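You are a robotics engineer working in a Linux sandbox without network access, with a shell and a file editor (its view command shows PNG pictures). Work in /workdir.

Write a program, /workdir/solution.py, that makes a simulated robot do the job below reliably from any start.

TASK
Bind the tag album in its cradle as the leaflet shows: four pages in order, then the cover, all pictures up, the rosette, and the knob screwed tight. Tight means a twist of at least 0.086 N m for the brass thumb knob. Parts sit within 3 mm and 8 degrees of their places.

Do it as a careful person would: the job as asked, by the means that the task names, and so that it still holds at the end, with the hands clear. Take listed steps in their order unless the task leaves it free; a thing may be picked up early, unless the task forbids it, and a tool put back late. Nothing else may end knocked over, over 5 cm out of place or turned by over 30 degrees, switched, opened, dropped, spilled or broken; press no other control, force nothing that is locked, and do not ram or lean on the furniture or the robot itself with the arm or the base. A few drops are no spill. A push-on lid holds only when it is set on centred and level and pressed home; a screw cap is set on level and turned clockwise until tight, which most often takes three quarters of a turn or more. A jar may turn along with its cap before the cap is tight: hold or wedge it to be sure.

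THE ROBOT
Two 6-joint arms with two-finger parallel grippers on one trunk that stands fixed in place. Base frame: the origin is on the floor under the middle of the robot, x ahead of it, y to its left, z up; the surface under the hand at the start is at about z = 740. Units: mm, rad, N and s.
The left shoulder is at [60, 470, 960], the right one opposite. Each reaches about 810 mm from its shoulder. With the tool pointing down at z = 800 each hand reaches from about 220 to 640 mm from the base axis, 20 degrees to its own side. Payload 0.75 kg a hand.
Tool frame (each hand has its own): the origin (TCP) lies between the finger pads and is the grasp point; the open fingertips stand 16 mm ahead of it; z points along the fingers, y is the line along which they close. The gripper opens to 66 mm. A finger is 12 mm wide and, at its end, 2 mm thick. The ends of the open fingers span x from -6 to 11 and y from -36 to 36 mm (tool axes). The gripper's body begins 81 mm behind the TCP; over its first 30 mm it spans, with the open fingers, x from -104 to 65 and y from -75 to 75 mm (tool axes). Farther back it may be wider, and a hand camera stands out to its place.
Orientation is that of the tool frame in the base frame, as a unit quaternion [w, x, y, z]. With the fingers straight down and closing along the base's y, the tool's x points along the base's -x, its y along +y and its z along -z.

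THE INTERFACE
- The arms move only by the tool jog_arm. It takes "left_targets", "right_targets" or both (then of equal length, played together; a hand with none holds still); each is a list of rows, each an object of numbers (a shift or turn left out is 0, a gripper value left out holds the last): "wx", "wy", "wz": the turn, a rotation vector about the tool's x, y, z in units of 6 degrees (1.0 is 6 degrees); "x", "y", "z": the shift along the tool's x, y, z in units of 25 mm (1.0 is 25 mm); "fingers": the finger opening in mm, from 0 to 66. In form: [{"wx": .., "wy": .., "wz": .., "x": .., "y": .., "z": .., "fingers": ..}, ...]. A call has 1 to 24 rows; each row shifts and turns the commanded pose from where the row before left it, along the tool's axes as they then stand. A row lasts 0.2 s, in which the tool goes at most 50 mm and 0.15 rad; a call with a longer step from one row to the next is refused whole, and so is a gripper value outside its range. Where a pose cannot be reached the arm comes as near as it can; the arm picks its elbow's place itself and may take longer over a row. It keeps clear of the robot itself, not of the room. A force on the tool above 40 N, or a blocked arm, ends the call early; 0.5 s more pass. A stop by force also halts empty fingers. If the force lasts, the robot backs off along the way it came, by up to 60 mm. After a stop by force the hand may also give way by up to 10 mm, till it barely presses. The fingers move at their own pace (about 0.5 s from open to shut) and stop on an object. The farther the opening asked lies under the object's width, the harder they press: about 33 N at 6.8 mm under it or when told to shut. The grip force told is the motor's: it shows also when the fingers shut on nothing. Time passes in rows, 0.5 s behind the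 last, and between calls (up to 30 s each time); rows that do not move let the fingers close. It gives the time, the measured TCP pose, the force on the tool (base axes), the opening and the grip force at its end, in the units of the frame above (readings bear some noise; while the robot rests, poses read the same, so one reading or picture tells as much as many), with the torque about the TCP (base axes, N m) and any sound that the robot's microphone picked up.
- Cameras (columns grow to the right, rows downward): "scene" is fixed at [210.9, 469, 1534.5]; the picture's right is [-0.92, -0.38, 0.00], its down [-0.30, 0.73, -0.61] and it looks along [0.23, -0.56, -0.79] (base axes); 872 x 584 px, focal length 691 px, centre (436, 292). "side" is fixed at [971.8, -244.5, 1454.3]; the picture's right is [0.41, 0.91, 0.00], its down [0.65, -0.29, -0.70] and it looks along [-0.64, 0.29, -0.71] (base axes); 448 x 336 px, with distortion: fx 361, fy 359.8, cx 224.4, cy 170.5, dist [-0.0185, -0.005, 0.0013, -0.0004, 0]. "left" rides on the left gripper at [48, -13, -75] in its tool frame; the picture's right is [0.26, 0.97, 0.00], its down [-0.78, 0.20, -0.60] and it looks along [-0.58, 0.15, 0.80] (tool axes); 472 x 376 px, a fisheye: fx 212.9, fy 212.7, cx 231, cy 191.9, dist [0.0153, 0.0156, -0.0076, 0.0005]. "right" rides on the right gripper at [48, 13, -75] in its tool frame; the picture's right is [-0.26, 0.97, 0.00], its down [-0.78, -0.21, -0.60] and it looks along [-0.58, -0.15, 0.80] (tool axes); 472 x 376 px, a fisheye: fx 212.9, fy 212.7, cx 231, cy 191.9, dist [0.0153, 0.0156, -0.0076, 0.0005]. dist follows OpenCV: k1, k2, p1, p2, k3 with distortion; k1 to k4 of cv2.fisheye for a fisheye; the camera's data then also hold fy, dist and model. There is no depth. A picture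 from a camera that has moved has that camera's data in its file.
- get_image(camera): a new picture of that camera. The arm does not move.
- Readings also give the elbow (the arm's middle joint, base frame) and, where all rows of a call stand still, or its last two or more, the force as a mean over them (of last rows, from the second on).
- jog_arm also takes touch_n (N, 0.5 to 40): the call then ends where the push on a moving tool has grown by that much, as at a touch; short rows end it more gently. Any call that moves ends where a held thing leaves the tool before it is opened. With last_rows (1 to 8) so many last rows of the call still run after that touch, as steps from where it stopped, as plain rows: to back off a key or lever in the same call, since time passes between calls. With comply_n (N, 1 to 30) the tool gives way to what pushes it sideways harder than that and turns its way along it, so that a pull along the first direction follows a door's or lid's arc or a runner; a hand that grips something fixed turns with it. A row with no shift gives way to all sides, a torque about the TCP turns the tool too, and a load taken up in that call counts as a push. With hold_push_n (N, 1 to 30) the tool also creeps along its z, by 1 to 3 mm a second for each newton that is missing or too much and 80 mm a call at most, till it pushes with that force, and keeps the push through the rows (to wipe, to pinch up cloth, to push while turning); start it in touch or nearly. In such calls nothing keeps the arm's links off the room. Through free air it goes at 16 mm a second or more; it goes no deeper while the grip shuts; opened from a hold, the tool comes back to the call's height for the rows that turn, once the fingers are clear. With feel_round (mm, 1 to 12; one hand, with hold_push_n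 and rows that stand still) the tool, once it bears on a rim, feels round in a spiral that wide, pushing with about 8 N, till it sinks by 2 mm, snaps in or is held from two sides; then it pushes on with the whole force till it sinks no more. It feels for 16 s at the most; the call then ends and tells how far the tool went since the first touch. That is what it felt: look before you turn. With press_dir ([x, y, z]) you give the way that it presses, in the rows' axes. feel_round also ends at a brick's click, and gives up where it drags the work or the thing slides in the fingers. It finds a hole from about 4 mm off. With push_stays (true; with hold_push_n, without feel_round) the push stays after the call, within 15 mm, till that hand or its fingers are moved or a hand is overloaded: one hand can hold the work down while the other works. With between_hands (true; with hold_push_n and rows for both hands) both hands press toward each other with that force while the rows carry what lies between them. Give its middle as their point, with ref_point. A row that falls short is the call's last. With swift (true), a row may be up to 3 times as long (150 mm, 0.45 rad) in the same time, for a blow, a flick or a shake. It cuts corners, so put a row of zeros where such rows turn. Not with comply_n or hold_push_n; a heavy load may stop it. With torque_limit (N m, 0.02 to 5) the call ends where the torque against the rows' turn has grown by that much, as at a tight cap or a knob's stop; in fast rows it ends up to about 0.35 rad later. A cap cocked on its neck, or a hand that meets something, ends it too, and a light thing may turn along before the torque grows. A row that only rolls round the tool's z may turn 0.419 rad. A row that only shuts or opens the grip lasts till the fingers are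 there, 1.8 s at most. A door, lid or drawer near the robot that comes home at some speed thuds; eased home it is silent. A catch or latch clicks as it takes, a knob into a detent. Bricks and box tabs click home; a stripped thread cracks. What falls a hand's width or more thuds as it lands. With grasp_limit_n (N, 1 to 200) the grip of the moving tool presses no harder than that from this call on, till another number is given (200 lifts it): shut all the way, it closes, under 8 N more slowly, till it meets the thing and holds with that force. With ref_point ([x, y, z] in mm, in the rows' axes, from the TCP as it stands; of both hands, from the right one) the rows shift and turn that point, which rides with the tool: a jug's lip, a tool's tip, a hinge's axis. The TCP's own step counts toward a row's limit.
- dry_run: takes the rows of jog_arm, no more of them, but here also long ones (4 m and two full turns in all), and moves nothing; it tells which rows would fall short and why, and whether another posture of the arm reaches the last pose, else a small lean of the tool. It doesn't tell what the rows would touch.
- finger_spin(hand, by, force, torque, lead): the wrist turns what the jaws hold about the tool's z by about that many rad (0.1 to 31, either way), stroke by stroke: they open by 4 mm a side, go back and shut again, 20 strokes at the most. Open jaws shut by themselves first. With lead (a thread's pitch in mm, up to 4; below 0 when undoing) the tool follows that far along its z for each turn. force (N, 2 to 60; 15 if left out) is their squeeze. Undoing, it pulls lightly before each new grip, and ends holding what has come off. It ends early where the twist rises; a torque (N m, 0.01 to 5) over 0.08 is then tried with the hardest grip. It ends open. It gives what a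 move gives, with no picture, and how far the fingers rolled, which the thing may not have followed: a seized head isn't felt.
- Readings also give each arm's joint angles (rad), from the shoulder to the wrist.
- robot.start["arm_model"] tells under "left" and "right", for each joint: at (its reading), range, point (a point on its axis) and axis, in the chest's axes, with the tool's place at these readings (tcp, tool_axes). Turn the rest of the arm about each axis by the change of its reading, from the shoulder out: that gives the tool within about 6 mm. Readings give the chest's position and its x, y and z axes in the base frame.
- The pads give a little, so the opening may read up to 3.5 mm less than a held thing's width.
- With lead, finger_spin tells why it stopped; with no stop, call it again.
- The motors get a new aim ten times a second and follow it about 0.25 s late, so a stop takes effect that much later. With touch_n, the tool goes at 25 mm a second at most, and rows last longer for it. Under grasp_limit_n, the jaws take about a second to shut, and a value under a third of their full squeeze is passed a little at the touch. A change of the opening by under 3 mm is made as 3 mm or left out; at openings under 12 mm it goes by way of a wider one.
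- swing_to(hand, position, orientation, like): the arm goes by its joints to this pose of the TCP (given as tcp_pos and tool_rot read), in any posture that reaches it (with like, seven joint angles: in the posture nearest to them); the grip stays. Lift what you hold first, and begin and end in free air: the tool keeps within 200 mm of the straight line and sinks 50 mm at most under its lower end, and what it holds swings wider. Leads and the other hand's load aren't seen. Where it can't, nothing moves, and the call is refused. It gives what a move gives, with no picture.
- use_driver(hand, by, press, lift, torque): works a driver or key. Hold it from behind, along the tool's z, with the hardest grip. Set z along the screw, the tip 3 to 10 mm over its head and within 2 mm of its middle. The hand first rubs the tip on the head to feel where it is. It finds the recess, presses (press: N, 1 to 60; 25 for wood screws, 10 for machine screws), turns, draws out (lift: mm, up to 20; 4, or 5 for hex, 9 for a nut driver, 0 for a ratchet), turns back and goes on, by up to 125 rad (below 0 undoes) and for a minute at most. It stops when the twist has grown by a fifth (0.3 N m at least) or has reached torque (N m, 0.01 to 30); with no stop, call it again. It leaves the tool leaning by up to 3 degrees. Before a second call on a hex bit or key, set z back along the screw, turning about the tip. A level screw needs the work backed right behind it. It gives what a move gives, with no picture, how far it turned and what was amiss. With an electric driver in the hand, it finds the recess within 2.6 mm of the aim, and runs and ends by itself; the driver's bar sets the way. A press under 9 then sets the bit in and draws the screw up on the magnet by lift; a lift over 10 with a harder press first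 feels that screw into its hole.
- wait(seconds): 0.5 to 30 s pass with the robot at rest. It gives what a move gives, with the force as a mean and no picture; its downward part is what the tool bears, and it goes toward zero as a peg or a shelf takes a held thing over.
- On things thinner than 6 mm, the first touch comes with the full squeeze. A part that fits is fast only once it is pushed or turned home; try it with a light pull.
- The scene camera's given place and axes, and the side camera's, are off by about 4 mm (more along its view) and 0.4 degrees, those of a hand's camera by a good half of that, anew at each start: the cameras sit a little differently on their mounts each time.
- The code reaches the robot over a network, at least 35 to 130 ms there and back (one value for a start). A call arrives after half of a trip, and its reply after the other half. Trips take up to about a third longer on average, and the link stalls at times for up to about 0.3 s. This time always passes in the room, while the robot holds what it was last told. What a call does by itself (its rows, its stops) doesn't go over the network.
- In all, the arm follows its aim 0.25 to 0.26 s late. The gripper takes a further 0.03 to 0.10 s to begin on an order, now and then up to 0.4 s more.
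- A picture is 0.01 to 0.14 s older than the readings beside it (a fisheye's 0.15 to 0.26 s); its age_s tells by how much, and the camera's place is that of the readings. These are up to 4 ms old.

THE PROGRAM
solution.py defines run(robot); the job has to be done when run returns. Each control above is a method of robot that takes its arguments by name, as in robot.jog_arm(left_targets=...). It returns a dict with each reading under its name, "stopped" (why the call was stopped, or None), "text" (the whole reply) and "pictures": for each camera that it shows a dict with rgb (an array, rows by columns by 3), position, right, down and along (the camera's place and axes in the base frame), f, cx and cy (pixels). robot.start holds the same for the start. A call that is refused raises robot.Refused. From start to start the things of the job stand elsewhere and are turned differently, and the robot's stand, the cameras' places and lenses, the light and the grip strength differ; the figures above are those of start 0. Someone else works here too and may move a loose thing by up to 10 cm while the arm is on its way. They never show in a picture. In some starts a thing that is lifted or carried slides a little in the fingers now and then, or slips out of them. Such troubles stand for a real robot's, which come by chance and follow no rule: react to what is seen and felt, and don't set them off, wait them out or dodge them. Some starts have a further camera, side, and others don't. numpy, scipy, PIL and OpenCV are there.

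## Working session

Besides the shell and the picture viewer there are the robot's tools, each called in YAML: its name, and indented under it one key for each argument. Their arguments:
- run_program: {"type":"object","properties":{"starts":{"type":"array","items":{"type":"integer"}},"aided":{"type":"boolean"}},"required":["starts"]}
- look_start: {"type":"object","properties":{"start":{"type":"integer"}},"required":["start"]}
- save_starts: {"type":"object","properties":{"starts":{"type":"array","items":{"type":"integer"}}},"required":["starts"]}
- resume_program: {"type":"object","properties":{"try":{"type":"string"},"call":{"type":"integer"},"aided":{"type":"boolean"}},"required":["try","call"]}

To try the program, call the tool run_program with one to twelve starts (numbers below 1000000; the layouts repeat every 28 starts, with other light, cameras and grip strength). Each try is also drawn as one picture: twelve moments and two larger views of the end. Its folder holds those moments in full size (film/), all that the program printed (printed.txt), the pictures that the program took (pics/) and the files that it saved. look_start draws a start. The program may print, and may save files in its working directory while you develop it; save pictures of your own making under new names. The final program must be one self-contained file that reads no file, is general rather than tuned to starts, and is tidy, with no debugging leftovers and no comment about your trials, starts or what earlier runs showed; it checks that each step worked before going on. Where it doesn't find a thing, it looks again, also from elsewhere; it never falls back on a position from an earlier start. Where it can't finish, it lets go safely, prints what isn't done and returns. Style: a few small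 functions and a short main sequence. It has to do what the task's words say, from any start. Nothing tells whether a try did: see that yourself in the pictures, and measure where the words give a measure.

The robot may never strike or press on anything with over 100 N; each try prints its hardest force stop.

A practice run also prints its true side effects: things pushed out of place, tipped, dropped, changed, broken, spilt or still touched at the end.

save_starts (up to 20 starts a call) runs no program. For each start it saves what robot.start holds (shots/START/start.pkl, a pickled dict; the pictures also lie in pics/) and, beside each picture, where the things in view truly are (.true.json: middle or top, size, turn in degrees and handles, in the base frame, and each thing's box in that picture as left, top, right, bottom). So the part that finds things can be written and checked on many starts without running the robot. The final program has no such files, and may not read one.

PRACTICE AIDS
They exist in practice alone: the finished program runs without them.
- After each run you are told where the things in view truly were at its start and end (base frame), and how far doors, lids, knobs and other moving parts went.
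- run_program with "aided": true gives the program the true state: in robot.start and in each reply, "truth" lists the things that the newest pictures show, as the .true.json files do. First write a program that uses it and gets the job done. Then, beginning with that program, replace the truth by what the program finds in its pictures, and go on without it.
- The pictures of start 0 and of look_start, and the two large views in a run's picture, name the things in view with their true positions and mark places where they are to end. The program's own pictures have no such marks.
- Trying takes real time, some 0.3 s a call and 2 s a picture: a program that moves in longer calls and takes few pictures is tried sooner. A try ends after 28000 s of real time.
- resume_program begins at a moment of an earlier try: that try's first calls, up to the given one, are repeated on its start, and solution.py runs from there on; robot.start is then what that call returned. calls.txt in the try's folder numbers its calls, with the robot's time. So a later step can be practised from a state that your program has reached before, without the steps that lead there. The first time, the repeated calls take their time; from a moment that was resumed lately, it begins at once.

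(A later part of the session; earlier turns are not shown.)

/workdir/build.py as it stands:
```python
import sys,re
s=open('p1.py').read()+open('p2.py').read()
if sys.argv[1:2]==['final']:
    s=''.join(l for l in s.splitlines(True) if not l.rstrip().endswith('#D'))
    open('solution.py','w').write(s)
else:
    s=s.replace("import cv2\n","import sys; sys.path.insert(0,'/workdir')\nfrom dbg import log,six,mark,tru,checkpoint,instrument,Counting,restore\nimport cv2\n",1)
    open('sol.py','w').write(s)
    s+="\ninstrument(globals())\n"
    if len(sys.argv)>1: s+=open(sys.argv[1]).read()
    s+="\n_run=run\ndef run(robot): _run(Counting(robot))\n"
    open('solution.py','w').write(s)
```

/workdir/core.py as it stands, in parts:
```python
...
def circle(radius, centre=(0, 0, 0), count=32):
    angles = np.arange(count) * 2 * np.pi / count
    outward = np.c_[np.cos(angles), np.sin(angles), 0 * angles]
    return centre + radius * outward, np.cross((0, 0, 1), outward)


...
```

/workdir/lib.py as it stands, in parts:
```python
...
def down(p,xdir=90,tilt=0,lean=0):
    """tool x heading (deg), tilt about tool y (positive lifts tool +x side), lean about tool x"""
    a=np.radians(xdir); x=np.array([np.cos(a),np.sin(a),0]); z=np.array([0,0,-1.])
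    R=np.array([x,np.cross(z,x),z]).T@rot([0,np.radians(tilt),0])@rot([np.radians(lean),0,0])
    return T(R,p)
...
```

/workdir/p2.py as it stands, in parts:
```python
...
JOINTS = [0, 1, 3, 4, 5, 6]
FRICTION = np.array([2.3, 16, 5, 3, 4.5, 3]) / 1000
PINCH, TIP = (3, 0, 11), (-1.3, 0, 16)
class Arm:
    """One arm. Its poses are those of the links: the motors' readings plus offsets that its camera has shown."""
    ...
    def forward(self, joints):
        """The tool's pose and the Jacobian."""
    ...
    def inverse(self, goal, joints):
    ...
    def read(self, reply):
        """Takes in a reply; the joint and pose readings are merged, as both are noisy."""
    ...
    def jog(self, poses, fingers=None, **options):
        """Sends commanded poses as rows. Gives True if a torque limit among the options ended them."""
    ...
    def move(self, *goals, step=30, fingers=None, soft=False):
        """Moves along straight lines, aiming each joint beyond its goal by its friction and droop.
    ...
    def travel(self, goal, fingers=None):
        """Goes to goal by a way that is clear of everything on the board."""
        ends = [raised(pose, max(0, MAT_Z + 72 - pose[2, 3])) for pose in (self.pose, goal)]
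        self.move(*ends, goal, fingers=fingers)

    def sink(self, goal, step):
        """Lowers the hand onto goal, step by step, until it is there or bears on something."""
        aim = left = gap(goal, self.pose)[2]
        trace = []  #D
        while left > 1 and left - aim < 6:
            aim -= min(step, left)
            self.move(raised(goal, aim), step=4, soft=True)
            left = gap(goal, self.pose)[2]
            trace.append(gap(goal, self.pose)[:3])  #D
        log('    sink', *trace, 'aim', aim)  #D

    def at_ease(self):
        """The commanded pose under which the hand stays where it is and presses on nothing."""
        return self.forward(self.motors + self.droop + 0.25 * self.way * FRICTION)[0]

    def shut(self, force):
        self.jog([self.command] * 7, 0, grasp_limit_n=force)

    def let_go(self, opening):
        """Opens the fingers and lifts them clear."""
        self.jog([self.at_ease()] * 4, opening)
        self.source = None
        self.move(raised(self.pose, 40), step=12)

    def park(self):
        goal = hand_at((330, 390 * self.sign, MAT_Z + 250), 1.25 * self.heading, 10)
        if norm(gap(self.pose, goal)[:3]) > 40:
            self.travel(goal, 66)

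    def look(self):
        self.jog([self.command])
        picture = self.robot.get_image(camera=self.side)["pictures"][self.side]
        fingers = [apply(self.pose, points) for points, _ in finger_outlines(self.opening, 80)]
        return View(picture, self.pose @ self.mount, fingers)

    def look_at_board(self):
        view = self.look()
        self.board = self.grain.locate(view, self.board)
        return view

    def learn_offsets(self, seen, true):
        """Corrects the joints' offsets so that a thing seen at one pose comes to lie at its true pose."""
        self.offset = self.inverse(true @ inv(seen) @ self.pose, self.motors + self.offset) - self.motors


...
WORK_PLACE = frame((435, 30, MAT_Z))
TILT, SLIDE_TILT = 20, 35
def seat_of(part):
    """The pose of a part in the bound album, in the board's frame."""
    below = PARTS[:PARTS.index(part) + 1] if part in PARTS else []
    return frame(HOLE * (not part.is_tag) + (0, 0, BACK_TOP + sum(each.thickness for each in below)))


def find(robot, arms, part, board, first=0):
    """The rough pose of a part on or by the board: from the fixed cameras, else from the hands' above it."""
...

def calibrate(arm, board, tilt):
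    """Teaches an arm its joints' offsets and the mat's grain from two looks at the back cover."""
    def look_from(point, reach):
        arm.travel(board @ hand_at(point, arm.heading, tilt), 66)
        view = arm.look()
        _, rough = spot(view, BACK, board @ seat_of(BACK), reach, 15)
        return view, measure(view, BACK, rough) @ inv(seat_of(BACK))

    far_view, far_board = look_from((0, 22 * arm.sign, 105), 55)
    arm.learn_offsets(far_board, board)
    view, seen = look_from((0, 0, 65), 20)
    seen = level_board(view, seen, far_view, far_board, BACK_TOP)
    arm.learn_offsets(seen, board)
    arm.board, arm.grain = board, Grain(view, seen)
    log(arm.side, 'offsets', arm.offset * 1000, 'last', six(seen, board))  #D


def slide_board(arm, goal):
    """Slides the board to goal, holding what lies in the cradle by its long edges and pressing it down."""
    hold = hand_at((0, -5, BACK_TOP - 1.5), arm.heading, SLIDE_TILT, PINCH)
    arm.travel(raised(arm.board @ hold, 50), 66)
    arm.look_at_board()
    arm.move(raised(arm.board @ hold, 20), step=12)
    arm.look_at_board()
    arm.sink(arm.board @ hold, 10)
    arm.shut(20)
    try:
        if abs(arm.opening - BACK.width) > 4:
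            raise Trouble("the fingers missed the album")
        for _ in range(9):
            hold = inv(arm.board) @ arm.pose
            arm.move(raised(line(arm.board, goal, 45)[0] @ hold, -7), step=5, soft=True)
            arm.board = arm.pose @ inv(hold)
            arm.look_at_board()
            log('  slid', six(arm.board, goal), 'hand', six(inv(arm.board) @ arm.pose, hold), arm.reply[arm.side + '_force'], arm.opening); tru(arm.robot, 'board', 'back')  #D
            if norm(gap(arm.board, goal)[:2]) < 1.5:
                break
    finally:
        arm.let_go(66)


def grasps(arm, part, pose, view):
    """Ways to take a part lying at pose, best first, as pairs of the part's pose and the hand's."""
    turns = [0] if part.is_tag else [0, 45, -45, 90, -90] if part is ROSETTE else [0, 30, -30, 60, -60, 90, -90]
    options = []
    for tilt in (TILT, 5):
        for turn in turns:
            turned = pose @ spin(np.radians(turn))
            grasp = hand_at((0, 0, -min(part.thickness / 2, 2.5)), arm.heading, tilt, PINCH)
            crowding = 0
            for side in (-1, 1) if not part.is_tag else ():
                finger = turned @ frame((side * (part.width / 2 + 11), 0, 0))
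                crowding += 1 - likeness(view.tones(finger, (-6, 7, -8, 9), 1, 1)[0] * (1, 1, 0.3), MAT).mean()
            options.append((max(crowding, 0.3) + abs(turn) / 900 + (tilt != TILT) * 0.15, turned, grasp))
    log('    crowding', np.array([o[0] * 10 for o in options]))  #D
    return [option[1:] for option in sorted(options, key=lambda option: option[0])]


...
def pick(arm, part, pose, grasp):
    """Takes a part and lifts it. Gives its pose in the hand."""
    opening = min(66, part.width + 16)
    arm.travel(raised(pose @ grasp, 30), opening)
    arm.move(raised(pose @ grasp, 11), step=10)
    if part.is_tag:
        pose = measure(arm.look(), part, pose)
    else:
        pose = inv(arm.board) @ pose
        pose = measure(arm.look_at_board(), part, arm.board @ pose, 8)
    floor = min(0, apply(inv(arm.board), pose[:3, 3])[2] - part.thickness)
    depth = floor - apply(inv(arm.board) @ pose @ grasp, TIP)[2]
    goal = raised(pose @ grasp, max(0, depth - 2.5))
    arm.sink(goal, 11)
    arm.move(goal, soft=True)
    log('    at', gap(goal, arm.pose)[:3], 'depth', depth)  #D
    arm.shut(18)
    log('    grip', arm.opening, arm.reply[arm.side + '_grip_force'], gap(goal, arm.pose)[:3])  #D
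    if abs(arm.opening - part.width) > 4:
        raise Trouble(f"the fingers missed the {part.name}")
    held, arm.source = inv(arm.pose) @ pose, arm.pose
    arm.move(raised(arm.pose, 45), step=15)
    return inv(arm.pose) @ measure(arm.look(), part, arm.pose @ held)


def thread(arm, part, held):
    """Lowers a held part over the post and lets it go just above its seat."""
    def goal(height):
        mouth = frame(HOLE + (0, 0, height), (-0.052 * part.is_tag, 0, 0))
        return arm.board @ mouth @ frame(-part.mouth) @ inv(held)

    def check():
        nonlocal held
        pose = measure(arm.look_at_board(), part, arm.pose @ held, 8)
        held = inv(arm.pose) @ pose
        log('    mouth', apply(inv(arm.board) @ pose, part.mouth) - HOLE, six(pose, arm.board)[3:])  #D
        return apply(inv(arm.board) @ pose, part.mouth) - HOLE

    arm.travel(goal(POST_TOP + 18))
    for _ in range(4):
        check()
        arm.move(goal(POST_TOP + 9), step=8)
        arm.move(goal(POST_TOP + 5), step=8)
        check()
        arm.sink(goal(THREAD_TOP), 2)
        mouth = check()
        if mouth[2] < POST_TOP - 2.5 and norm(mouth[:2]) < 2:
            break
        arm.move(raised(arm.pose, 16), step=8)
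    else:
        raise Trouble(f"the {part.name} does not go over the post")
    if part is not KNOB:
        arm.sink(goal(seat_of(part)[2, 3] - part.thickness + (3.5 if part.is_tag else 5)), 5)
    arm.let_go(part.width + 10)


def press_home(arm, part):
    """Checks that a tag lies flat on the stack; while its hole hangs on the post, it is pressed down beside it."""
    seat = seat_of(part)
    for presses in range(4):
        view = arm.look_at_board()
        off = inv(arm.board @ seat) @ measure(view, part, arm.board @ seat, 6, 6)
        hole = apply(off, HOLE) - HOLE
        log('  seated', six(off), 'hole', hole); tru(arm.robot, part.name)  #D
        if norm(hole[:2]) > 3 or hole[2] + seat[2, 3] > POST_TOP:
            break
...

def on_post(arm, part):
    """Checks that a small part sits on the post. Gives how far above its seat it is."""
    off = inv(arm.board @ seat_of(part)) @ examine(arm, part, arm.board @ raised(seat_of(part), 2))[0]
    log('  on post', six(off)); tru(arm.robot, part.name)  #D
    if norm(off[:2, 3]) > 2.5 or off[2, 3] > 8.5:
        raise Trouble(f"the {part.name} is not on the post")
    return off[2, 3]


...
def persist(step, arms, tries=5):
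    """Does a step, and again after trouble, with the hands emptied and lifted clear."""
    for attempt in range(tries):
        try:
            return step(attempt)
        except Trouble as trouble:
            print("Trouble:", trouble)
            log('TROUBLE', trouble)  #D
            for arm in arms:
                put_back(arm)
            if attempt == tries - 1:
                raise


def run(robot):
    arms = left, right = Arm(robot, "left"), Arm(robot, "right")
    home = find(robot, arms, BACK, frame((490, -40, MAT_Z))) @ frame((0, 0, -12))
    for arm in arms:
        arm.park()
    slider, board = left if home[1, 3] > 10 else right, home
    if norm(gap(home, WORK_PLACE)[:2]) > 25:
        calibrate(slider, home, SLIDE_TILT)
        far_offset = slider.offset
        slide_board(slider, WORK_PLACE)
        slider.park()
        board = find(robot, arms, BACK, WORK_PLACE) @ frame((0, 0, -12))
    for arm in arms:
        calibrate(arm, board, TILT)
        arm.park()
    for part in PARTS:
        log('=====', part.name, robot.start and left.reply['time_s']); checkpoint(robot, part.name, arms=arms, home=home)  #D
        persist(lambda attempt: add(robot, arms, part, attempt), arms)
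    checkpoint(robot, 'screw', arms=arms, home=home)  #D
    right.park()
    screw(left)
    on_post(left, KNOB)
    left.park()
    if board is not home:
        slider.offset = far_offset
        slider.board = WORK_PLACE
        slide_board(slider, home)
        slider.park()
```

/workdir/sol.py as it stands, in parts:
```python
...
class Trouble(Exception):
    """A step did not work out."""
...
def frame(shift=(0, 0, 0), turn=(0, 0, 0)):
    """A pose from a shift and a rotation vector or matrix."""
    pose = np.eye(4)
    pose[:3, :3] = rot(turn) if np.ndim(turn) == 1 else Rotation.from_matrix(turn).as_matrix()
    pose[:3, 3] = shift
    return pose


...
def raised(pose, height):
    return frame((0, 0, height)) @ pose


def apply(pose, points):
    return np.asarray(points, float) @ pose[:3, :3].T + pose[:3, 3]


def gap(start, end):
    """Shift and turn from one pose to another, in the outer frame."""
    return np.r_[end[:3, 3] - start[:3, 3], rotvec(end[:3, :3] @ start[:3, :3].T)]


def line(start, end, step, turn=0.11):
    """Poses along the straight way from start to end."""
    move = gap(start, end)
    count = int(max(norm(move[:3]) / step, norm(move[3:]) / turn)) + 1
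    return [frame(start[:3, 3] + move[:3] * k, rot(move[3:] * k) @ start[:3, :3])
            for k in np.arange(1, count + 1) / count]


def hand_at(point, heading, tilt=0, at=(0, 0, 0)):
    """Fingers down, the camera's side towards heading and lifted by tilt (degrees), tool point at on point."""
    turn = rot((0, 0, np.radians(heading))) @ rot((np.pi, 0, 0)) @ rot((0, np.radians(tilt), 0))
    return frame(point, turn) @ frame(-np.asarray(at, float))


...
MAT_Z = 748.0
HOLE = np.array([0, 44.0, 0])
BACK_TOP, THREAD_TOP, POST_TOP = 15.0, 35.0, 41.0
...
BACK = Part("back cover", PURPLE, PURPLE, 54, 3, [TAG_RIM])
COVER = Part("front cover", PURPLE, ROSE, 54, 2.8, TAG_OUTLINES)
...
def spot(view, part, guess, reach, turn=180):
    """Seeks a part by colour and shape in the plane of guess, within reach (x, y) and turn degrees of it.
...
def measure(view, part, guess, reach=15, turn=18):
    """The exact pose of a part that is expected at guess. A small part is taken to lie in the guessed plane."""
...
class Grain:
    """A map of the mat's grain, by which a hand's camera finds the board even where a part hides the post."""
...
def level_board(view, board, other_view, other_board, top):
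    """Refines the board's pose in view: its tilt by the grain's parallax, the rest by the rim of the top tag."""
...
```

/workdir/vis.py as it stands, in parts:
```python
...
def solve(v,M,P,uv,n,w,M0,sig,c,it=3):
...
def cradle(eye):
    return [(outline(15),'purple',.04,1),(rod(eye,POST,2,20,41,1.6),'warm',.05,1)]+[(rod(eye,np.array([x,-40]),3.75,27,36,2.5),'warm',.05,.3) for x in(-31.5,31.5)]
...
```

```bash
cd /workdir; python3 -c "import matplotlib; print(matplotlib.__version__)"; cat > t21.py <<'E'
import pickle,numpy as np,cv2
np.set_printoptions(precision=1,suppress=True,linewidth=220)
W,H=330,150
im=np.full((6*H,4*W,3),255,np.uint8)
for c,(run,side) in enumerate([('018_start10','left'),('018_start10','right'),('018_start17','left'),('018_start13','right')]):
    r=pickle.load(open(f'runs/{run}/id.pkl','rb'))[side]
    q=np.array([x[1] for x in r]); m=np.array([x[2] for x in r]); e=(q-m)*1000
    if c<2: print(side,'J mm/mrad\n',r[20][3][:3]*0.01,'dq per 2mm',(q[11]-q[10])*1000)
    dm=np.r_[np.zeros((1,6)),np.diff(m,axis=0)]*1000
    for j in range(6):
        y=e[:,j]; lo,hi=y.min(),y.max()
        pts=np.int32(np.c_[c*W+5+np.arange(len(y))*(W-10)/len(y), j*H+H-12-(y-lo)/(hi-lo)*(H-28)])
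        cv2.polylines(im,[pts],False,(190,190,190),1)
        for p,d in zip(pts,dm[:,j]): cv2.circle(im,tuple(p),2,(0,0,255) if d>0.6 else (255,0,0) if d<-0.6 else (0,160,0),-1)
        cv2.putText(im,f'{side} j{j} {lo:.1f}..{hi:.1f}',(c*W+5,j*H+12),0,.4,(0,0,0),1)
cv2.imwrite('v/a.png',im)
E
python3 t21.py
```

```text
left J mm/mrad
 [[-4.4 -0.9 -2.1 -1.  -1.6 -0. ]
 [-3.8  0.9  2.1 -1.2  1.1  0. ]
 [-0.  -5.8 -3.3  0.4 -0.4 -0. ]] dq per 2mm [-0.   2.7  2.   0.9 -4.5 -1.7]
right J mm/mrad
 [[-5.  -0.8 -1.6 -1.2 -1.4 -0. ]
 [ 3.8 -0.9 -1.9  1.2 -1.3  0. ]
 [ 0.  -6.3 -3.5  0.4 -0.5  0. ]] dq per 2mm [ 0.   2.   2.9  0.6 -4.7 -1.3]Traceback (most recent call last):
  File "<string>", line 1, in <module>
    import matplotlib; print(matplotlib.__version__)
    ^^^^^^^^^^^^^^^^^
ModuleNotFoundError: No module named 'matplotlib'
```

View /workdir/v/a.png

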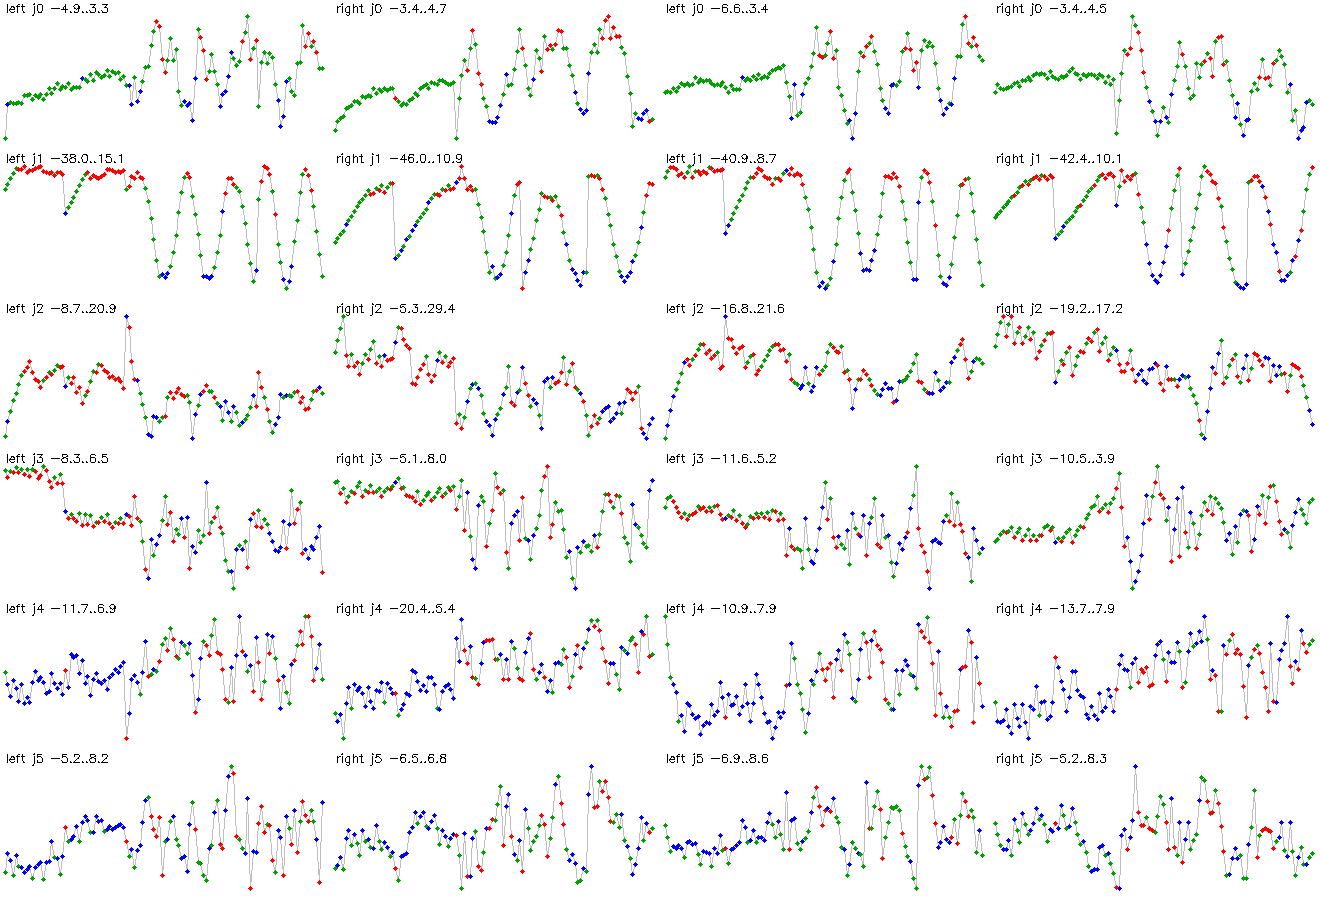

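```bash
cd /workdir; cat > t22.py <<'E'
import pickle,numpy as np,cv2
np.set_printoptions(precision=1,suppress=True,linewidth=220,formatter={'float':lambda x:f'{x:5.1f}'})
r=pickle.load(open(f'runs/018_start10/id.pkl','rb'))['right']
q=np.array([x[1] for x in r])*1000; m=np.array([x[2] for x in r])*1000; e=(q-m)
for k in list(range(22,44))+list(range(70,92)):
    J=r[k][3]; print(k,'dq',q[k]-q[k-1],'dm',m[k]-m[k-1],'e',e[k],'xyz',-J[:3]@e[k]/1000)
E
python3 t22.py
```

```text
22 dq [ -0.0 -42.1 -60.6 -11.9  99.6  28.1] dm [  0.6  -7.1 -65.4 -12.3  99.6  29.8] e [ -0.8 -32.4  22.0   6.2 -11.0  -4.4] xyz [ -0.0  -0.6 -13.4]
23 dq [  0.0   1.5   3.8   0.5  -5.2  -1.4] dm [  0.2  -0.0  -0.3   0.0  -0.5  -0.0] e [ -1.0 -30.9  26.1   6.7 -15.7  -5.8] xyz [  0.0  -0.4 -11.2]
24 dq [  0.0   1.6   3.7   0.5  -5.1  -1.4] dm [  0.3  -0.7   3.9   1.7  -6.5  -4.0] e [ -1.3 -28.6  25.9   5.5 -14.3  -3.1] xyz [  0.0   0.1  -9.8]
25 dq [  0.0   1.6   3.6   0.5  -5.1  -1.4] dm [ -0.2  -0.5   6.7   0.4  -6.2  -1.5] e [ -1.1 -26.5  22.8   5.7 -13.2  -3.0] xyz [ -0.0  -0.2  -9.5]
26 dq [  0.0   1.7   3.5   0.5  -5.0  -1.4] dm [  0.0  -1.2   5.3   1.4  -7.2  -1.6] e [ -1.2 -23.6  21.0   4.8 -11.1  -2.8] xyz [  0.1   0.2  -8.2]
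27 dq [  0.0   1.7   3.4   0.5  -5.0  -1.4] dm [ -0.2   0.2   4.4   0.7  -4.6  -3.6] e [ -0.9 -22.0  20.1   4.7 -11.4  -0.5] xyz [  0.1   0.0  -7.5]
28 dq [  0.0   1.8   3.3   0.5  -4.9  -1.4] dm [ -0.1  -1.1  13.2   0.6 -10.3  -1.9] e [ -0.8 -19.2  10.2   4.6  -6.1   0.1] xyz [ -0.5  -0.8  -8.9]
29 dq [  0.0   1.8   3.2   0.6  -4.9  -1.4] dm [ -0.3  -0.7   3.4   1.0  -4.5  -3.0] e [ -0.5 -16.7  10.0   4.2  -6.5   1.7] xyz [ -0.3  -0.8  -7.4]
30 dq [  0.0   1.9   3.1   0.6  -4.9  -1.4] dm [  0.1   0.1   1.2  -0.5  -2.9  -0.1] e [ -0.6 -14.9  11.9   5.2  -8.4   0.5] xyz [ -0.0  -0.6  -5.8]
31 dq [  0.0   1.9   3.0   0.6  -4.8  -1.3] dm [ -0.4   0.1   0.8   2.0  -2.9  -2.1] e [ -0.2 -13.2  14.2   3.8 -10.3   1.3] xyz [  0.2  -0.3  -4.0]
32 dq [  0.0   2.0   3.0   0.6  -4.8  -1.3] dm [ -0.2  -0.1   1.5   0.1  -5.8  -1.8] e [  0.0 -11.1  15.6   4.3  -9.4   1.7] xyz [  0.9   0.1  -2.1]
33 dq [  0.0   2.0   2.9   0.6  -4.7  -1.3] dm [ -0.1   0.2   0.5   0.0  -3.5   0.2] e [  0.1  -9.2  18.0   4.8 -10.6   0.1] xyz [  1.3   0.5  -0.2]
34 dq [  0.0   2.1   2.8   0.6  -4.7  -1.3] dm [  0.2  -0.8   8.0   0.2  -7.8  -1.2] e [ -0.1  -6.4  12.8   5.2  -7.5  -0.0] xyz [  1.1   0.2  -0.1]
35 dq [  0.0   2.1   2.7   0.6  -4.7  -1.3] dm [ -0.4   0.1   4.5   1.5  -4.5  -2.0] e [  0.3  -4.4  10.9   4.3  -7.7   0.7] xyz [  1.0  -0.0   0.5]
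36 dq [  0.0   2.2   2.6   0.6  -4.6  -1.3] dm [  0.1   0.1   0.9   0.3  -3.1  -2.0] e [  0.2  -2.4  12.6   4.6  -9.2   1.3] xyz [  1.2   0.3   2.3]
37 dq [  0.0   2.2   2.5   0.6  -4.6  -1.3] dm [  0.1   2.3  -1.7   0.0   0.3   0.0] e [  0.1  -2.5  16.8   5.2 -14.1  -0.0] xyz [  1.2   0.4   3.4]
38 dq [  0.0   2.2   2.4   0.6  -4.5  -1.3] dm [ -0.3   2.5   0.2   0.1  -4.2   0.4] e [  0.4  -2.8  19.0   5.6 -14.4  -1.8] xyz [  1.7   0.5   3.9]
39 dq [  0.0   2.3   2.4   0.6  -4.5  -1.3] dm [  0.0  -0.5   5.2   1.4  -8.4  -2.8] e [  0.4   0.0  16.2   4.8 -10.5  -0.3] xyz [  1.9   0.9   4.9]
40 dq [  0.0   2.3   2.3   0.6  -4.5  -1.3] dm [  0.1   3.0   0.5   0.3  -5.6  -0.6] e [  0.3  -0.6  18.0   5.1  -9.4  -1.0] xyz [  2.3   1.4   5.2]
41 dq [  0.0   2.4   2.2   0.6  -4.4  -1.3] dm [  0.1  -0.2   5.1  -0.0  -4.8  -0.3] e [  0.2   1.9  15.1   5.7  -9.0  -2.0] xyz [  2.1   1.1   5.8]
42 dq [  0.0   2.4   2.1   0.6  -4.4  -1.3] dm [  0.1   4.3   0.9   0.9  -3.2  -2.2] e [  0.1   0.0  16.3   5.4 -10.2  -1.1] xyz [  1.9   1.1   4.9]
43 dq [  0.0   2.5   2.0   0.6  -4.4  -1.3] dm [ -0.2   2.0   1.1   0.1  -2.5  -1.7] e [  0.3   0.5  17.3   5.8 -12.1  -0.7] xyz [  2.0   1.0   5.5]
70 dq [ -1.4   4.8  -0.4  -1.9   2.0  -1.5] dm [  0.1  -1.0   2.9  -1.7  -1.0   0.5] e [ -0.2 -33.2   6.9  -0.0   0.5  -0.1] xyz [ -2.0  -2.1 -18.2]
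71 dq [ -0.5   4.8  -3.3  -1.7   2.0  -2.8] dm [ -0.1  -0.1  -0.1   0.3   0.9  -0.3] e [ -0.6 -28.3   3.7  -2.1   1.6  -2.5] xyz [ -2.4  -1.7 -16.1]
72 dq [  0.0   5.5  -1.9  -1.0  -2.7   0.9] dm [ -1.1   0.0  -4.0  -3.6   4.9  -0.1] e [  0.5 -22.8   5.8   0.5  -6.0  -1.4] xyz [ -1.7  -2.4 -12.4]
73 dq [  1.8   8.3  -2.8   0.7  -1.5   0.6] dm [ -0.1   0.2  -1.5  -0.1   0.5   0.1] e [  2.4 -14.6   4.4   1.3  -8.0  -0.9] xyz [ -0.4  -2.8  -7.9]
74 dq [ -0.7   5.4  -3.9   1.5  -1.1   1.5] dm [ -0.2   0.1  -0.5   0.2  -2.5   0.3] e [  1.9  -9.3   1.0   2.6  -6.6   0.3] xyz [ -0.4  -2.7  -5.8]
75 dq [  0.9   7.3  -4.6   2.3  -3.2   2.5] dm [  1.8  -0.1  -1.0  -0.4  -4.9   1.5] e [  1.0  -1.8  -2.6   5.4  -4.9   1.3] xyz [ -0.2  -2.4  -2.5]
76 dq [  2.3   5.3  -2.6   2.0  -1.8  -0.4] dm [  0.0   7.0 -15.9   0.6   1.0   0.6] e [  3.3  -3.6  10.7   6.8  -7.7   0.4] xyz [  2.9  -1.4   0.8]
77 dq [  0.8   3.1  -0.9   4.0  -3.9   5.1] dm [  1.6   3.2  -2.0   2.8  -1.0   8.6] e [  2.5  -3.7  11.8   8.0 -10.6  -3.1] xyz [  2.3  -1.4   0.9]
78 dq [  1.9   0.0  -2.1   1.7  -3.0   1.9] dm [  1.7   0.0   0.5   9.4  -5.4  -0.2] e [  2.7  -3.7   9.2   0.3  -8.2  -1.1] xyz [  1.4  -0.7   0.4]
79 dq [ -0.4  -0.5   1.4   2.8  -2.2   2.1] dm [ -0.2   0.9  -1.3   1.4   0.3  -0.2] e [  2.5  -5.1  11.9   1.7 -10.7   1.1] xyz [  1.4  -0.7   0.3]
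80 dq [  2.2   1.0   1.4   2.3   0.1   2.3] dm [  1.9  -0.6   3.0  -0.0  -6.0  -1.3] e [  2.8  -3.5  10.3   4.0  -4.6   4.8] xyz [  2.6  -0.5   0.9]
81 dq [  2.2  -4.8   2.7  -0.7  -1.5   0.7] dm [  1.3  -0.4   2.2   0.3  -1.7  -0.1] e [  3.7  -7.9  10.7   3.1  -4.4   5.7] xyz [  2.7  -1.1  -1.6]
82 dq [  1.6  -3.7   3.9  -0.2   0.0  -1.4] dm [  1.7   0.6   1.4  -0.4   0.4   1.6] e [  3.7 -12.2  13.3   3.2  -4.8   2.6] xyz [  2.6  -1.1  -3.5]
83 dq [ -1.0  -7.8   4.6  -1.8   3.0  -0.8] dm [  0.1   0.3   0.2   0.2  -0.1   1.4] e [  2.5 -20.4  17.6   1.2  -1.7   0.4] xyz [  2.2  -0.1  -6.8]
84 dq [  0.2  -6.3   2.0  -2.8   1.6  -2.9] dm [  0.2  -0.7   9.8   0.2   3.2  -0.1] e [  2.5 -25.9   9.9  -1.8  -3.3  -2.4] xyz [ -0.2  -2.1 -12.8]
85 dq [ -0.6  -7.6   3.7  -3.6   2.3  -2.6] dm [  0.5  -0.1  -0.1  -4.2   8.7  -1.5] e [  1.4 -33.4  13.7  -1.2  -9.7  -3.5] xyz [ -1.7  -2.7 -16.5]
86 dq [ -1.0  -4.9   3.1  -2.4   2.6  -2.3] dm [ -0.3  -0.8   0.8   0.5   0.4  -3.0] e [  0.7 -37.6  16.0  -4.1  -7.4  -2.8] xyz [ -2.1  -1.8 -18.0]
87 dq [ -3.0  -5.9   1.1  -2.4   3.6  -2.6] dm [ -1.9  -4.1   7.9  -1.3  -1.1  -1.6] e [ -0.4 -39.4   9.2  -5.1  -2.7  -3.9] xyz [ -3.4  -2.2 -21.2]
88 dq [ -0.7  -6.1  -0.9  -1.9   2.8  -2.2] dm [  0.0  -2.7  -0.2  -6.2   0.9  -0.1] e [ -1.1 -42.8   8.5  -0.8  -0.8  -6.0] xyz [ -3.4  -2.6 -23.6]
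89 dq [ -1.7  -2.9  -2.0  -0.4   2.7   0.1] dm [ -1.3  -0.7  -0.9   0.1   7.3  -0.1] e [ -1.5 -44.9   7.4  -1.3  -5.4  -5.8] xyz [ -4.7  -3.5 -25.4]
90 dq [ -2.4  -2.4  -1.2   0.4   0.6  -2.6] dm [ -2.1  -8.4   1.2  -0.8  -3.4  -4.0] e [ -1.8 -38.9   5.0  -0.1  -1.4  -4.4] xyz [ -3.9  -2.6 -22.4]
91 dq [ -0.7   0.1  -4.1  -0.9   0.7   0.1] dm [ -0.9  -0.1  -0.2  -0.4  -0.5   0.5] e [ -1.6 -38.7   1.1  -0.6  -0.3  -4.7] xyz [ -4.3  -3.2 -23.6]
```

```bash
cd /workdir; python3 - <<'E'
s=open('p2.py').read()
def rep(a,b,cnt=1):
    global s
    assert s.count(a)>=1,a
    s=s.replace(a,b,cnt)
def between(a,b,new):
    global s
    i=s.index(a); j=s.index(b,i); s=s[:i]+new+s[j:]
rep("FRICTION = np.array([2.3, 16, 5, 3, 4.5, 3])","FRICTION = np.array([2.2, 18, 5, 3, 4, 3])")
between("    def sink(self","    def at_ease",'''    def nudge(self, goal, drop):
        """Lowers the aim a little, while the wrist, whose joints stick least, steers the fingers over goal."""
        pose, slope = self.forward(self.motors + self.offset)
        miss, level = gap(pose @ frame(PINCH), goal @ frame(PINCH)), [0, 1, 5]
        change = np.linalg.solve(slope, (0, 0, -drop, 0, 0, 0))
        change[3:] += 0.7 * np.linalg.solve(slope[level, 3:], miss[level].clip(-3, 3))
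        self.jog([self.forward(self.inverse(self.command, self.motors) + change)[0]] * 2)
        return gap(goal @ frame(PINCH), self.pose @ frame(PINCH))

    def sink(self, goal, step, push=12):
        """Lowers the hand onto goal, until it is there or, bearing on something, lags its aim by push."""
        aim = left = gap(goal, self.pose)[2]
        trace = []  #D
        while left > 1 and left - aim < push:
            aim -= min(step, left)
            left = self.nudge(goal, min(step, left))[2]
            trace.append(gap(goal @ frame(PINCH), self.pose @ frame(PINCH))[:3])  #D
        log('    sink', *trace, 'aim', aim)  #D

    def centre(self, goal):
        """Steers the fingers exactly over goal."""
        for _ in range(6):
            if norm(self.nudge(goal, 0)[:2]) < 0.45:
                break
        log('    centred', _, gap(goal @ frame(PINCH), self.pose @ frame(PINCH))[:3])  #D

''')
between("    def learn_offsets","\n\n# ----",'''    def learn_offsets(self, seen, rough):
        """Fits the joints' offsets so that the board, seen at one pose, lies level and near its rough pose."""
        def board(offset):
            return self.forward(self.motors + offset)[0] @ in_hand

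        in_hand, spread = inv(self.pose) @ seen, (8, 8, 0.2, 0.001, 0.001, 0.01)
        self.offset = least_squares(lambda x: np.r_[x / 0.03, gap(rough, board(x)) / spread], self.offset).x
        self.board = board(self.offset)
''')
between("def calibrate(","def grasps(",'''def calibrate(arm, board, tilt):
    """Teaches an arm its joints' offsets and the mat's grain from two looks at the back cover."""
    def look_from(point, reach):
        arm.travel(arm.board @ hand_at(point, arm.heading, tilt), 66)
        view = arm.look()
        _, rough = spot(view, BACK, arm.board @ seat_of(BACK), reach, 15)
        return view, measure(view, BACK, rough) @ inv(seat_of(BACK))

    arm.board = board
    far_view, far_board = look_from((0, 22 * arm.sign, 105), 55)
    arm.learn_offsets(far_board, board)
    view, seen = look_from((0, 0, 65), 20)
    seen = level_board(view, seen, far_view, far_board, BACK_TOP)
    log('  levelled', six(seen, arm.board))  #D
    arm.learn_offsets(seen, board)
    arm.grain = Grain(view, seen)
    log(arm.side, 'offsets', arm.offset * 1000, 'board', six(arm.board, board))  #D


def slide_board(arm, goal):
    """Slides the board to goal, holding what lies in the cradle by its long edges and pressing it down."""
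    hold = hand_at((0, -5, BACK_TOP - 1.5), arm.heading, SLIDE_TILT, PINCH)
    arm.travel(raised(arm.board @ hold, 55), 66)
    arm.look_at_board()
    arm.move(raised(arm.board @ hold, 30), step=12)
    arm.look_at_board()
    arm.sink(arm.board @ hold, 5, 20)
    arm.shut(20)
    if abs(arm.opening - BACK.width) > 4:
        raise Trouble("the fingers missed the album")
    for _ in range(9):
        hold = inv(arm.board) @ arm.pose
        arm.move(raised(line(arm.board, goal, 45)[0] @ hold, -7), step=5, soft=True)
        arm.board = arm.pose @ inv(hold)
        arm.look_at_board()
        log('  slid', six(arm.board, goal), 'hand', six(inv(arm.board) @ arm.pose, hold), arm.reply[arm.side + '_force'], arm.opening); tru(arm.robot, 'board', 'back')  #D
        if norm(gap(arm.board, goal)[:2]) < 2.5:
            break
    arm.let_go(66)


''')
rep('''    arm.move(raised(pose @ grasp, 11), step=10)''','''    arm.move(raised(pose @ grasp, 14), step=10)''')
rep('''    arm.sink(goal, 11)
    arm.move(goal, soft=True)
''','''    arm.sink(goal, 3.5)
''')
between("def thread(","def on_post(",'''def thread(arm, part, held):
    """Lowers a held part over the post and lets it go a little above its seat."""
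    def goal(height):
        mouth = frame(HOLE + (x, y, height), (-0.035 * part.is_tag, 0, 0))
        return arm.board @ mouth @ frame(-part.mouth) @ inv(held)

    def check():
        nonlocal held
        pose = measure(arm.look_at_board(), part, arm.pose @ held, 8)
        held = inv(arm.pose) @ pose
        log('    mouth', apply(inv(arm.board) @ pose, part.mouth) - HOLE, six(pose, arm.board)[3:])  #D
        return apply(inv(arm.board) @ pose, part.mouth) - HOLE

    for x, y in (0, 0), (0, 0), (0, 1), (1, 0), (0, -1), (-1, 0):
        arm.travel(goal(POST_TOP + 26))
        check()
        arm.move(goal(POST_TOP + 14), step=6)
        arm.sink(goal(POST_TOP + 4.5), 2.5)
        check()
        arm.centre(goal(POST_TOP))
        arm.sink(goal(THREAD_TOP), 2, 5)
        mouth = check()
        if mouth[2] < POST_TOP - 2.5 and norm(mouth[:2]) < 2.5:
            break
        log('    MISSED')  #D
    else:
        raise Trouble(f"the {part.name} does not go over the post")
    if part.is_tag:
        x, y = (mouth[:2] + (x, y)) / 2
        arm.sink(goal(min(seat_of(part)[2, 3] + 6, 29)), 2, 3.5)
    arm.let_go(part.width + 10)


def press_home(arm, part):
    """Sees that a tag lies flat on the stack: presses down an end that hangs, or shifts the stack into the cradle."""
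    seat, ends = seat_of(part), np.array([HOLE, (0, -30, 0)])
    for presses in range(5):
        arm.travel(arm.board @ seat @ hand_at((0, 0, 50), arm.heading, TILT, PINCH), 66)
        view = arm.look_at_board()
        off = inv(arm.board @ seat) @ measure(view, part, arm.board @ seat, 6, 6)
        hole, tail = apply(off, ends) - ends
        log('  seated', six(off), 'hole', hole, 'tail', tail); tru(arm.robot, part.name, 'back')  #D
        if norm(hole[:2]) > 7 or hole[2] + seat[2, 3] > POST_TOP + 1:
            break
        if norm(hole[:2]) > 1.6 and hole[2] < 5:
            slide_board(arm, arm.board @ frame(np.r_[-6 * hole[:2] / norm(hole[:2]), 0]))
        elif max(hole[2], tail[2]) > 2 or part is COVER and not presses:
            end = ends[int(tail[2] > hole[2] + 1)]
            tips = arm.board @ seat @ hand_at(end + (0, 1, 0), arm.heading, TILT, TIP)
            arm.move(raised(tips, POST_TOP + 8 - seat[2, 3]), step=12, fingers=15)
            arm.sink(raised(tips, -6), 3, 9)
            arm.let_go(15)
        else:
            return
    raise Trouble(f"the {part.name} does not lie flat on the post")


''')
between("def run(robot)","    for arm in arms:\n        calibrate",'''def run(robot):
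    arms = left, right = Arm(robot, "left"), Arm(robot, "right")
    home = find(robot, arms, BACK, frame((490, -40, MAT_Z))) @ frame((0, 0, -12))
    for arm in arms:
        arm.park()
    slider, board, far = left if home[1, 3] > 10 else right, home, None
    if norm(gap(home, WORK_PLACE)[:2]) > 25:
        calibrate(slider, home, SLIDE_TILT)
        start = slider.board
        slide_board(slider, frame(gap(home, WORK_PLACE)[:3]) @ start)
        far = slider.offset, slider.board, start
        slider.park()
        board = find(robot, arms, BACK, WORK_PLACE) @ frame((0, 0, -12))
''')
s=s.replace("home=home","far=far, slider=slider.side")
between("    if board is not home:","        slider.park()\n\0" if 0 else "        slide_board(slider, home)",'''    if far:
        slider.offset, slider.board, home = far
''')
open('p2.py','w').write(s)
E
tail -32 p2.py; python3 build.py
```

```text
            if attempt == tries - 1:
                raise


def run(robot):
    arms = left, right = Arm(robot, "left"), Arm(robot, "right")
    home = find(robot, arms, BACK, frame((490, -40, MAT_Z))) @ frame((0, 0, -12))
    for arm in arms:
        arm.park()
    slider, board, far = left if home[1, 3] > 10 else right, home, None
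    if norm(gap(home, WORK_PLACE)[:2]) > 25:
        calibrate(slider, home, SLIDE_TILT)
        start = slider.board
        slide_board(slider, frame(gap(home, WORK_PLACE)[:3]) @ start)
        far = slider.offset, slider.board, start
        slider.park()
        board = find(robot, arms, BACK, WORK_PLACE) @ frame((0, 0, -12))
    for arm in arms:
        calibrate(arm, board, TILT)
        arm.park()
    for part in PARTS:
        log('=====', part.name, robot.start and left.reply['time_s']); checkpoint(robot, part.name, arms=arms, far=far, slider=slider.side)  #D
        persist(lambda attempt: add(robot, arms, part, attempt), arms)
    checkpoint(robot, 'screw', arms=arms, far=far, slider=slider.side)  #D
    right.park()
    screw(left)
    on_post(left, KNOB)
    left.park()
    if far:
        slider.offset, slider.board, home = far
        slide_board(slider, home)
        slider.park()
```

run_program:
  starts: [10,17,5,11,0]
  aided: true

```text
start 10: the program ran to its end; ended at 1032 s after 830 calls; force stops 0; side effects: none; picture: runs/019_start10/film.png
truly, at the start (base frame, mm): pink tag page middle [339.0, -155.0, 759.0], turned -90.0 degrees; green tag page middle [514.0, 225.0, 759.0], turned -90.0 degrees; blue tag page middle [474.0, -155.0, 759.0], turned -90.0 degrees; yellow tag page middle [314.0, 225.0, 759.0], turned -90.0 degrees; album front cover middle [414.0, 225.0, 759.0], turned -90.0 degrees; rosette washer middle [344.0, -25.0, 759.0], turned -90.0 degrees; brass thumb knob middle [331.0, 20.0, 753.0], turned 150.0 degrees; album back cover middle [444.0, 35.0, 774.0], turned -90.0 degrees; album project board middle [414.0, 35.0, 762.0], turned -90.0 degrees
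truly, at the end (base frame, mm): pink tag page middle [443.0, 37.0, 764.0], turned -90.0 degrees; green tag page middle [443.0, 37.0, 767.0], turned -90.0 degrees; blue tag page middle [443.0, 37.0, 769.0], turned -90.0 degrees; yellow tag page middle [443.0, 37.0, 772.0], turned -90.0 degrees; album front cover middle [443.0, 37.0, 774.0], turned -91.0 degrees; rosette washer middle [443.0, 80.0, 777.0], turned -46.0 degrees; brass thumb knob middle [443.0, 81.0, 783.0], turned 130.0 degrees; album back cover middle [443.0, 37.0, 774.0], turned -91.0 degrees; album project board middle [413.0, 37.0, 762.0], turned -90.0 degrees
Trouble: the yellow page does not lie flat on the post
Trouble: the yellow page does not lie flat on the post

start 17: the program crashed; ended at 489 s after 409 calls; force stops 0; side effects: none; picture: runs/019_start17/film.png
truly, at the start (base frame, mm): pink tag page middle [339.0, -155.0, 759.0], turned -90.0 degrees; green tag page middle [514.0, 225.0, 759.0], turned -90.0 degrees; blue tag page middle [474.0, -155.0, 759.0], turned -90.0 degrees; yellow tag page middle [314.0, 225.0, 759.0], turned -90.0 degrees; album front cover middle [414.0, 225.0, 759.0], turned -90.0 degrees; rosette washer middle [344.0, -25.0, 759.0], turned -90.0 degrees; brass thumb knob middle [387.0, 54.0, 753.0], turned 45.0 degrees; album back cover middle [444.0, 35.0, 774.0], turned -90.0 degrees; album project board middle [414.0, 35.0, 762.0], turned -90.0 degrees; album leaflet middle [737.0, -47.0, 873.0], turned -107.0 degrees
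truly, at the end (base frame, mm): pink tag page middle [444.0, 35.0, 764.0], turned -90.0 degrees; green tag page middle [444.0, 35.0, 767.0], turned -90.0 degrees; blue tag page middle [444.0, 35.0, 769.0], turned -90.0 degrees; yellow tag page middle [444.0, 35.0, 772.0], turned -90.0 degrees; album front cover middle [444.0, 35.0, 776.0], turned -90.0 degrees; rosette washer middle [344.0, -25.0, 759.0], turned -90.0 degrees; brass thumb knob middle [387.0, 54.0, 753.0], turned 45.0 degrees; album back cover middle [444.0, 35.0, 774.0], turned -90.0 degrees; album project board middle [414.0, 35.0, 762.0], turned -90.0 degrees; album leaflet middle [737.0, -47.0, 873.0], turned -107.0 degrees
Trouble: the front cover does not lie flat on the post
Trouble: the front cover is not where it was expected
Trouble: the front cover is not where it was expected
Trouble: the front cover is not where it was expected
Trouble: the fingers missed the front cover
Traceback (most recent call last):
  File "solution.py", line 922, in run
    def run(robot): _run(Counting(robot))
                    ~~~~^^^^^^^^^^^^^^^^^
  File "solution.py", line 908, in run
    persist(lambda attempt: add(robot, arms, part, attempt), arms)
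    ~~~~~~~^^^^^^^^^^^^^^^^^^^^^^^^^^^^^^^^^^^^^^^^^^^^^^^^^^^^^^^
  File "solution.py", line 880, in persist
    return step(attempt)
  File "solution.py", line 908, in <lambda>
    persist(lambda attempt: add(robot, arms, part, attempt), arms)
                            ~~~^^^^^^^^^^^^^^^^^^^^^^^^^^^^
  File "solution.py", line 831, in add
    thread(arm, part, pick(arm, part, turned, grasp))
                      ~~~~^^^^^^^^^^^^^^^^^^^^^^^^^^
  File "solution.py", line 738, in pick
    raise Trouble(f"the fingers missed the {part.name}")
<run_path>.Trouble: the fingers missed the front cover

start 5: the program crashed; ended at 31 s after 23 calls; force stops 0; side effects: album board is still touched; picture: runs/019_start5/film.png
truly, at the start (base frame, mm): pink tag page middle [439.0, -305.0, 759.0], turned -90.0 degrees; green tag page middle [614.0, 75.0, 759.0], turned -90.0 degrees; blue tag page middle [574.0, -305.0, 759.0], turned -90.0 degrees; yellow tag page middle [414.0, 75.0, 759.0], turned -90.0 degrees; album front cover middle [514.0, 75.0, 759.0], turned -90.0 degrees; rosette washer middle [444.0, -175.0, 759.0], turned -90.0 degrees; brass thumb knob middle [454.0, -126.0, 753.0], turned 38.0 degrees; album project board middle [514.0, -115.0, 762.0], turned -90.0 degrees; album back cover middle [544.0, -115.0, 774.0], turned -90.0 degrees
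truly, at the end (base frame, mm): pink tag page middle [438.0, -305.0, 759.0], turned -90.0 degrees; green tag page middle [614.0, 75.0, 759.0], turned -90.0 degrees; blue tag page middle [573.0, -305.0, 759.0], turned -90.0 degrees; yellow tag page middle [414.0, 75.0, 759.0], turned -90.0 degrees; album front cover middle [514.0, 75.0, 759.0], turned -90.0 degrees; rosette washer middle [443.0, -175.0, 759.0], turned -90.0 degrees; brass thumb knob middle [453.0, -126.0, 753.0], turned 38.0 degrees; album back cover middle [543.0, -115.0, 774.0], turned -90.0 degrees; album project board middle [513.0, -115.0, 762.0], turned -90.0 degrees; album leaflet middle [834.0, -94.0, 873.0], turned -81.0 degrees
Traceback (most recent call last):
  File "solution.py", line 922, in run
    def run(robot): _run(Counting(robot))
                    ~~~~^^^^^^^^^^^^^^^^^
  File "solution.py", line 899, in run
    slide_board(slider, frame(gap(home, WORK_PLACE)[:3]) @ start)
    ~~~~~~~~~~~^^^^^^^^^^^^^^^^^^^^^^^^^^^^^^^^^^^^^^^^^^^^^^^^^^
  File "solution.py", line 664, in slide_board
    raise Trouble("the fingers missed the album")
<run_path>.Trouble: the fingers missed the album

start 11: the program crashed; ended at 562 s after 515 calls; force stops 0; side effects: none; picture: runs/019_start11/film.png
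truly, at the start (base frame, mm): pink tag page middle [439.0, -155.0, 759.0], turned -90.0 degrees; green tag page middle [614.0, 225.0, 759.0], turned -90.0 degrees; blue tag page middle [574.0, -155.0, 759.0], turned -90.0 degrees; yellow tag page middle [414.0, 225.0, 759.0], turned -90.0 degrees; album front cover middle [514.0, 225.0, 759.0], turned -90.0 degrees; rosette washer middle [444.0, -25.0, 759.0], turned -90.0 degrees; brass thumb knob middle [457.0, 42.0, 753.0], turned -164.0 degrees; album project board middle [514.0, 35.0, 762.0], turned -90.0 degrees; album back cover middle [544.0, 35.0, 774.0], turned -90.0 degrees
truly, at the end (base frame, mm): pink tag page middle [405.0, 35.0, 769.0], turned -77.0 degrees; green tag page middle [405.0, 35.0, 774.0], turned -77.0 degrees; blue tag page middle [447.0, -156.0, 759.0], turned -91.0 degrees; yellow tag page middle [293.0, 225.0, 759.0], turned -93.0 degrees; album front cover middle [392.0, 223.0, 759.0], turned -93.0 degrees; rosette washer middle [335.0, -31.0, 749.0], turned -86.0 degrees; brass thumb knob middle [332.0, 41.0, 753.0], turned -164.0 degrees; album back cover middle [405.0, 35.0, 780.0], turned -77.0 degrees; album project board middle [385.0, 35.0, 762.0], turned -91.0 degrees; album leaflet middle [819.0, 100.0, 873.0], turned -87.0 degrees
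Trouble: the green page does not go over the post
Trouble: the green page does not lie flat on the post
Trouble: no hand reaches the green page
Trouble: no hand reaches the green page
Trouble: no hand reaches the green page
Traceback (most recent call last):
  File "solution.py", line 922, in run
    def run(robot): _run(Counting(robot))
                    ~~~~^^^^^^^^^^^^^^^^^
  File "solution.py", line 908, in run
    persist(lambda attempt: add(robot, arms, part, attempt), arms)
    ~~~~~~~^^^^^^^^^^^^^^^^^^^^^^^^^^^^^^^^^^^^^^^^^^^^^^^^^^^^^^^
  File "solution.py", line 880, in persist
    return step(attempt)
  File "solution.py", line 908, in <lambda>
    persist(lambda attempt: add(robot, arms, part, attempt), arms)
                            ~~~^^^^^^^^^^^^^^^^^^^^^^^^^^^^
  File "solution.py", line 833, in add
    raise Trouble(f"no hand reaches the {part.name}")
<run_path>.Trouble: no hand reaches the green page

start 0: the program crashed; ended at 31 s after 23 calls; force stops 0; side effects: album board is still touched; picture: runs/019_start0/film.png
truly, at the start (base frame, mm): pink tag page middle [389.0, -205.0, 759.0], turned -90.0 degrees; green tag page middle [564.0, 175.0, 759.0], turned -90.0 degrees; blue tag page middle [524.0, -205.0, 759.0], turned -90.0 degrees; yellow tag page middle [364.0, 175.0, 759.0], turned -90.0 degrees; album front cover middle [464.0, 175.0, 759.0], turned -90.0 degrees; rosette washer middle [394.0, -75.0, 759.0], turned -90.0 degrees; brass thumb knob middle [431.0, 32.0, 753.0], turned -152.0 degrees; album back cover middle [494.0, -15.0, 774.0], turned -90.0 degrees; album project board middle [464.0, -15.0, 762.0], turned -90.0 degrees
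truly, at the end (base frame, mm): pink tag page middle [389.0, -205.0, 759.0], turned -90.0 degrees; green tag page middle [564.0, 175.0, 759.0], turned -90.0 degrees; blue tag page middle [524.0, -205.0, 759.0], turned -90.0 degrees; yellow tag page middle [364.0, 175.0, 759.0], turned -90.0 degrees; album front cover middle [464.0, 175.0, 759.0], turned -90.0 degrees; rosette washer middle [394.0, -75.0, 759.0], turned -90.0 degrees; brass thumb knob middle [431.0, 32.0, 753.0], turned -152.0 degrees; album back cover middle [494.0, -15.0, 774.0], turned -90.0 degrees; album project board middle [464.0, -15.0, 762.0], turned -90.0 degrees; album leaflet middle [776.0, 20.0, 873.0], turned -86.0 degrees
Traceback (most recent call last):
  File "solution.py", line 922, in run
    def run(robot): _run(Counting(robot))
                    ~~~~^^^^^^^^^^^^^^^^^
  File "solution.py", line 899, in run
    slide_board(slider, frame(gap(home, WORK_PLACE)[:3]) @ start)
    ~~~~~~~~~~~^^^^^^^^^^^^^^^^^^^^^^^^^^^^^^^^^^^^^^^^^^^^^^^^^^
  File "solution.py", line 664, in slide_board
    raise Trouble("the fingers missed the album")
<run_path>.Trouble: the fingers missed the album
```

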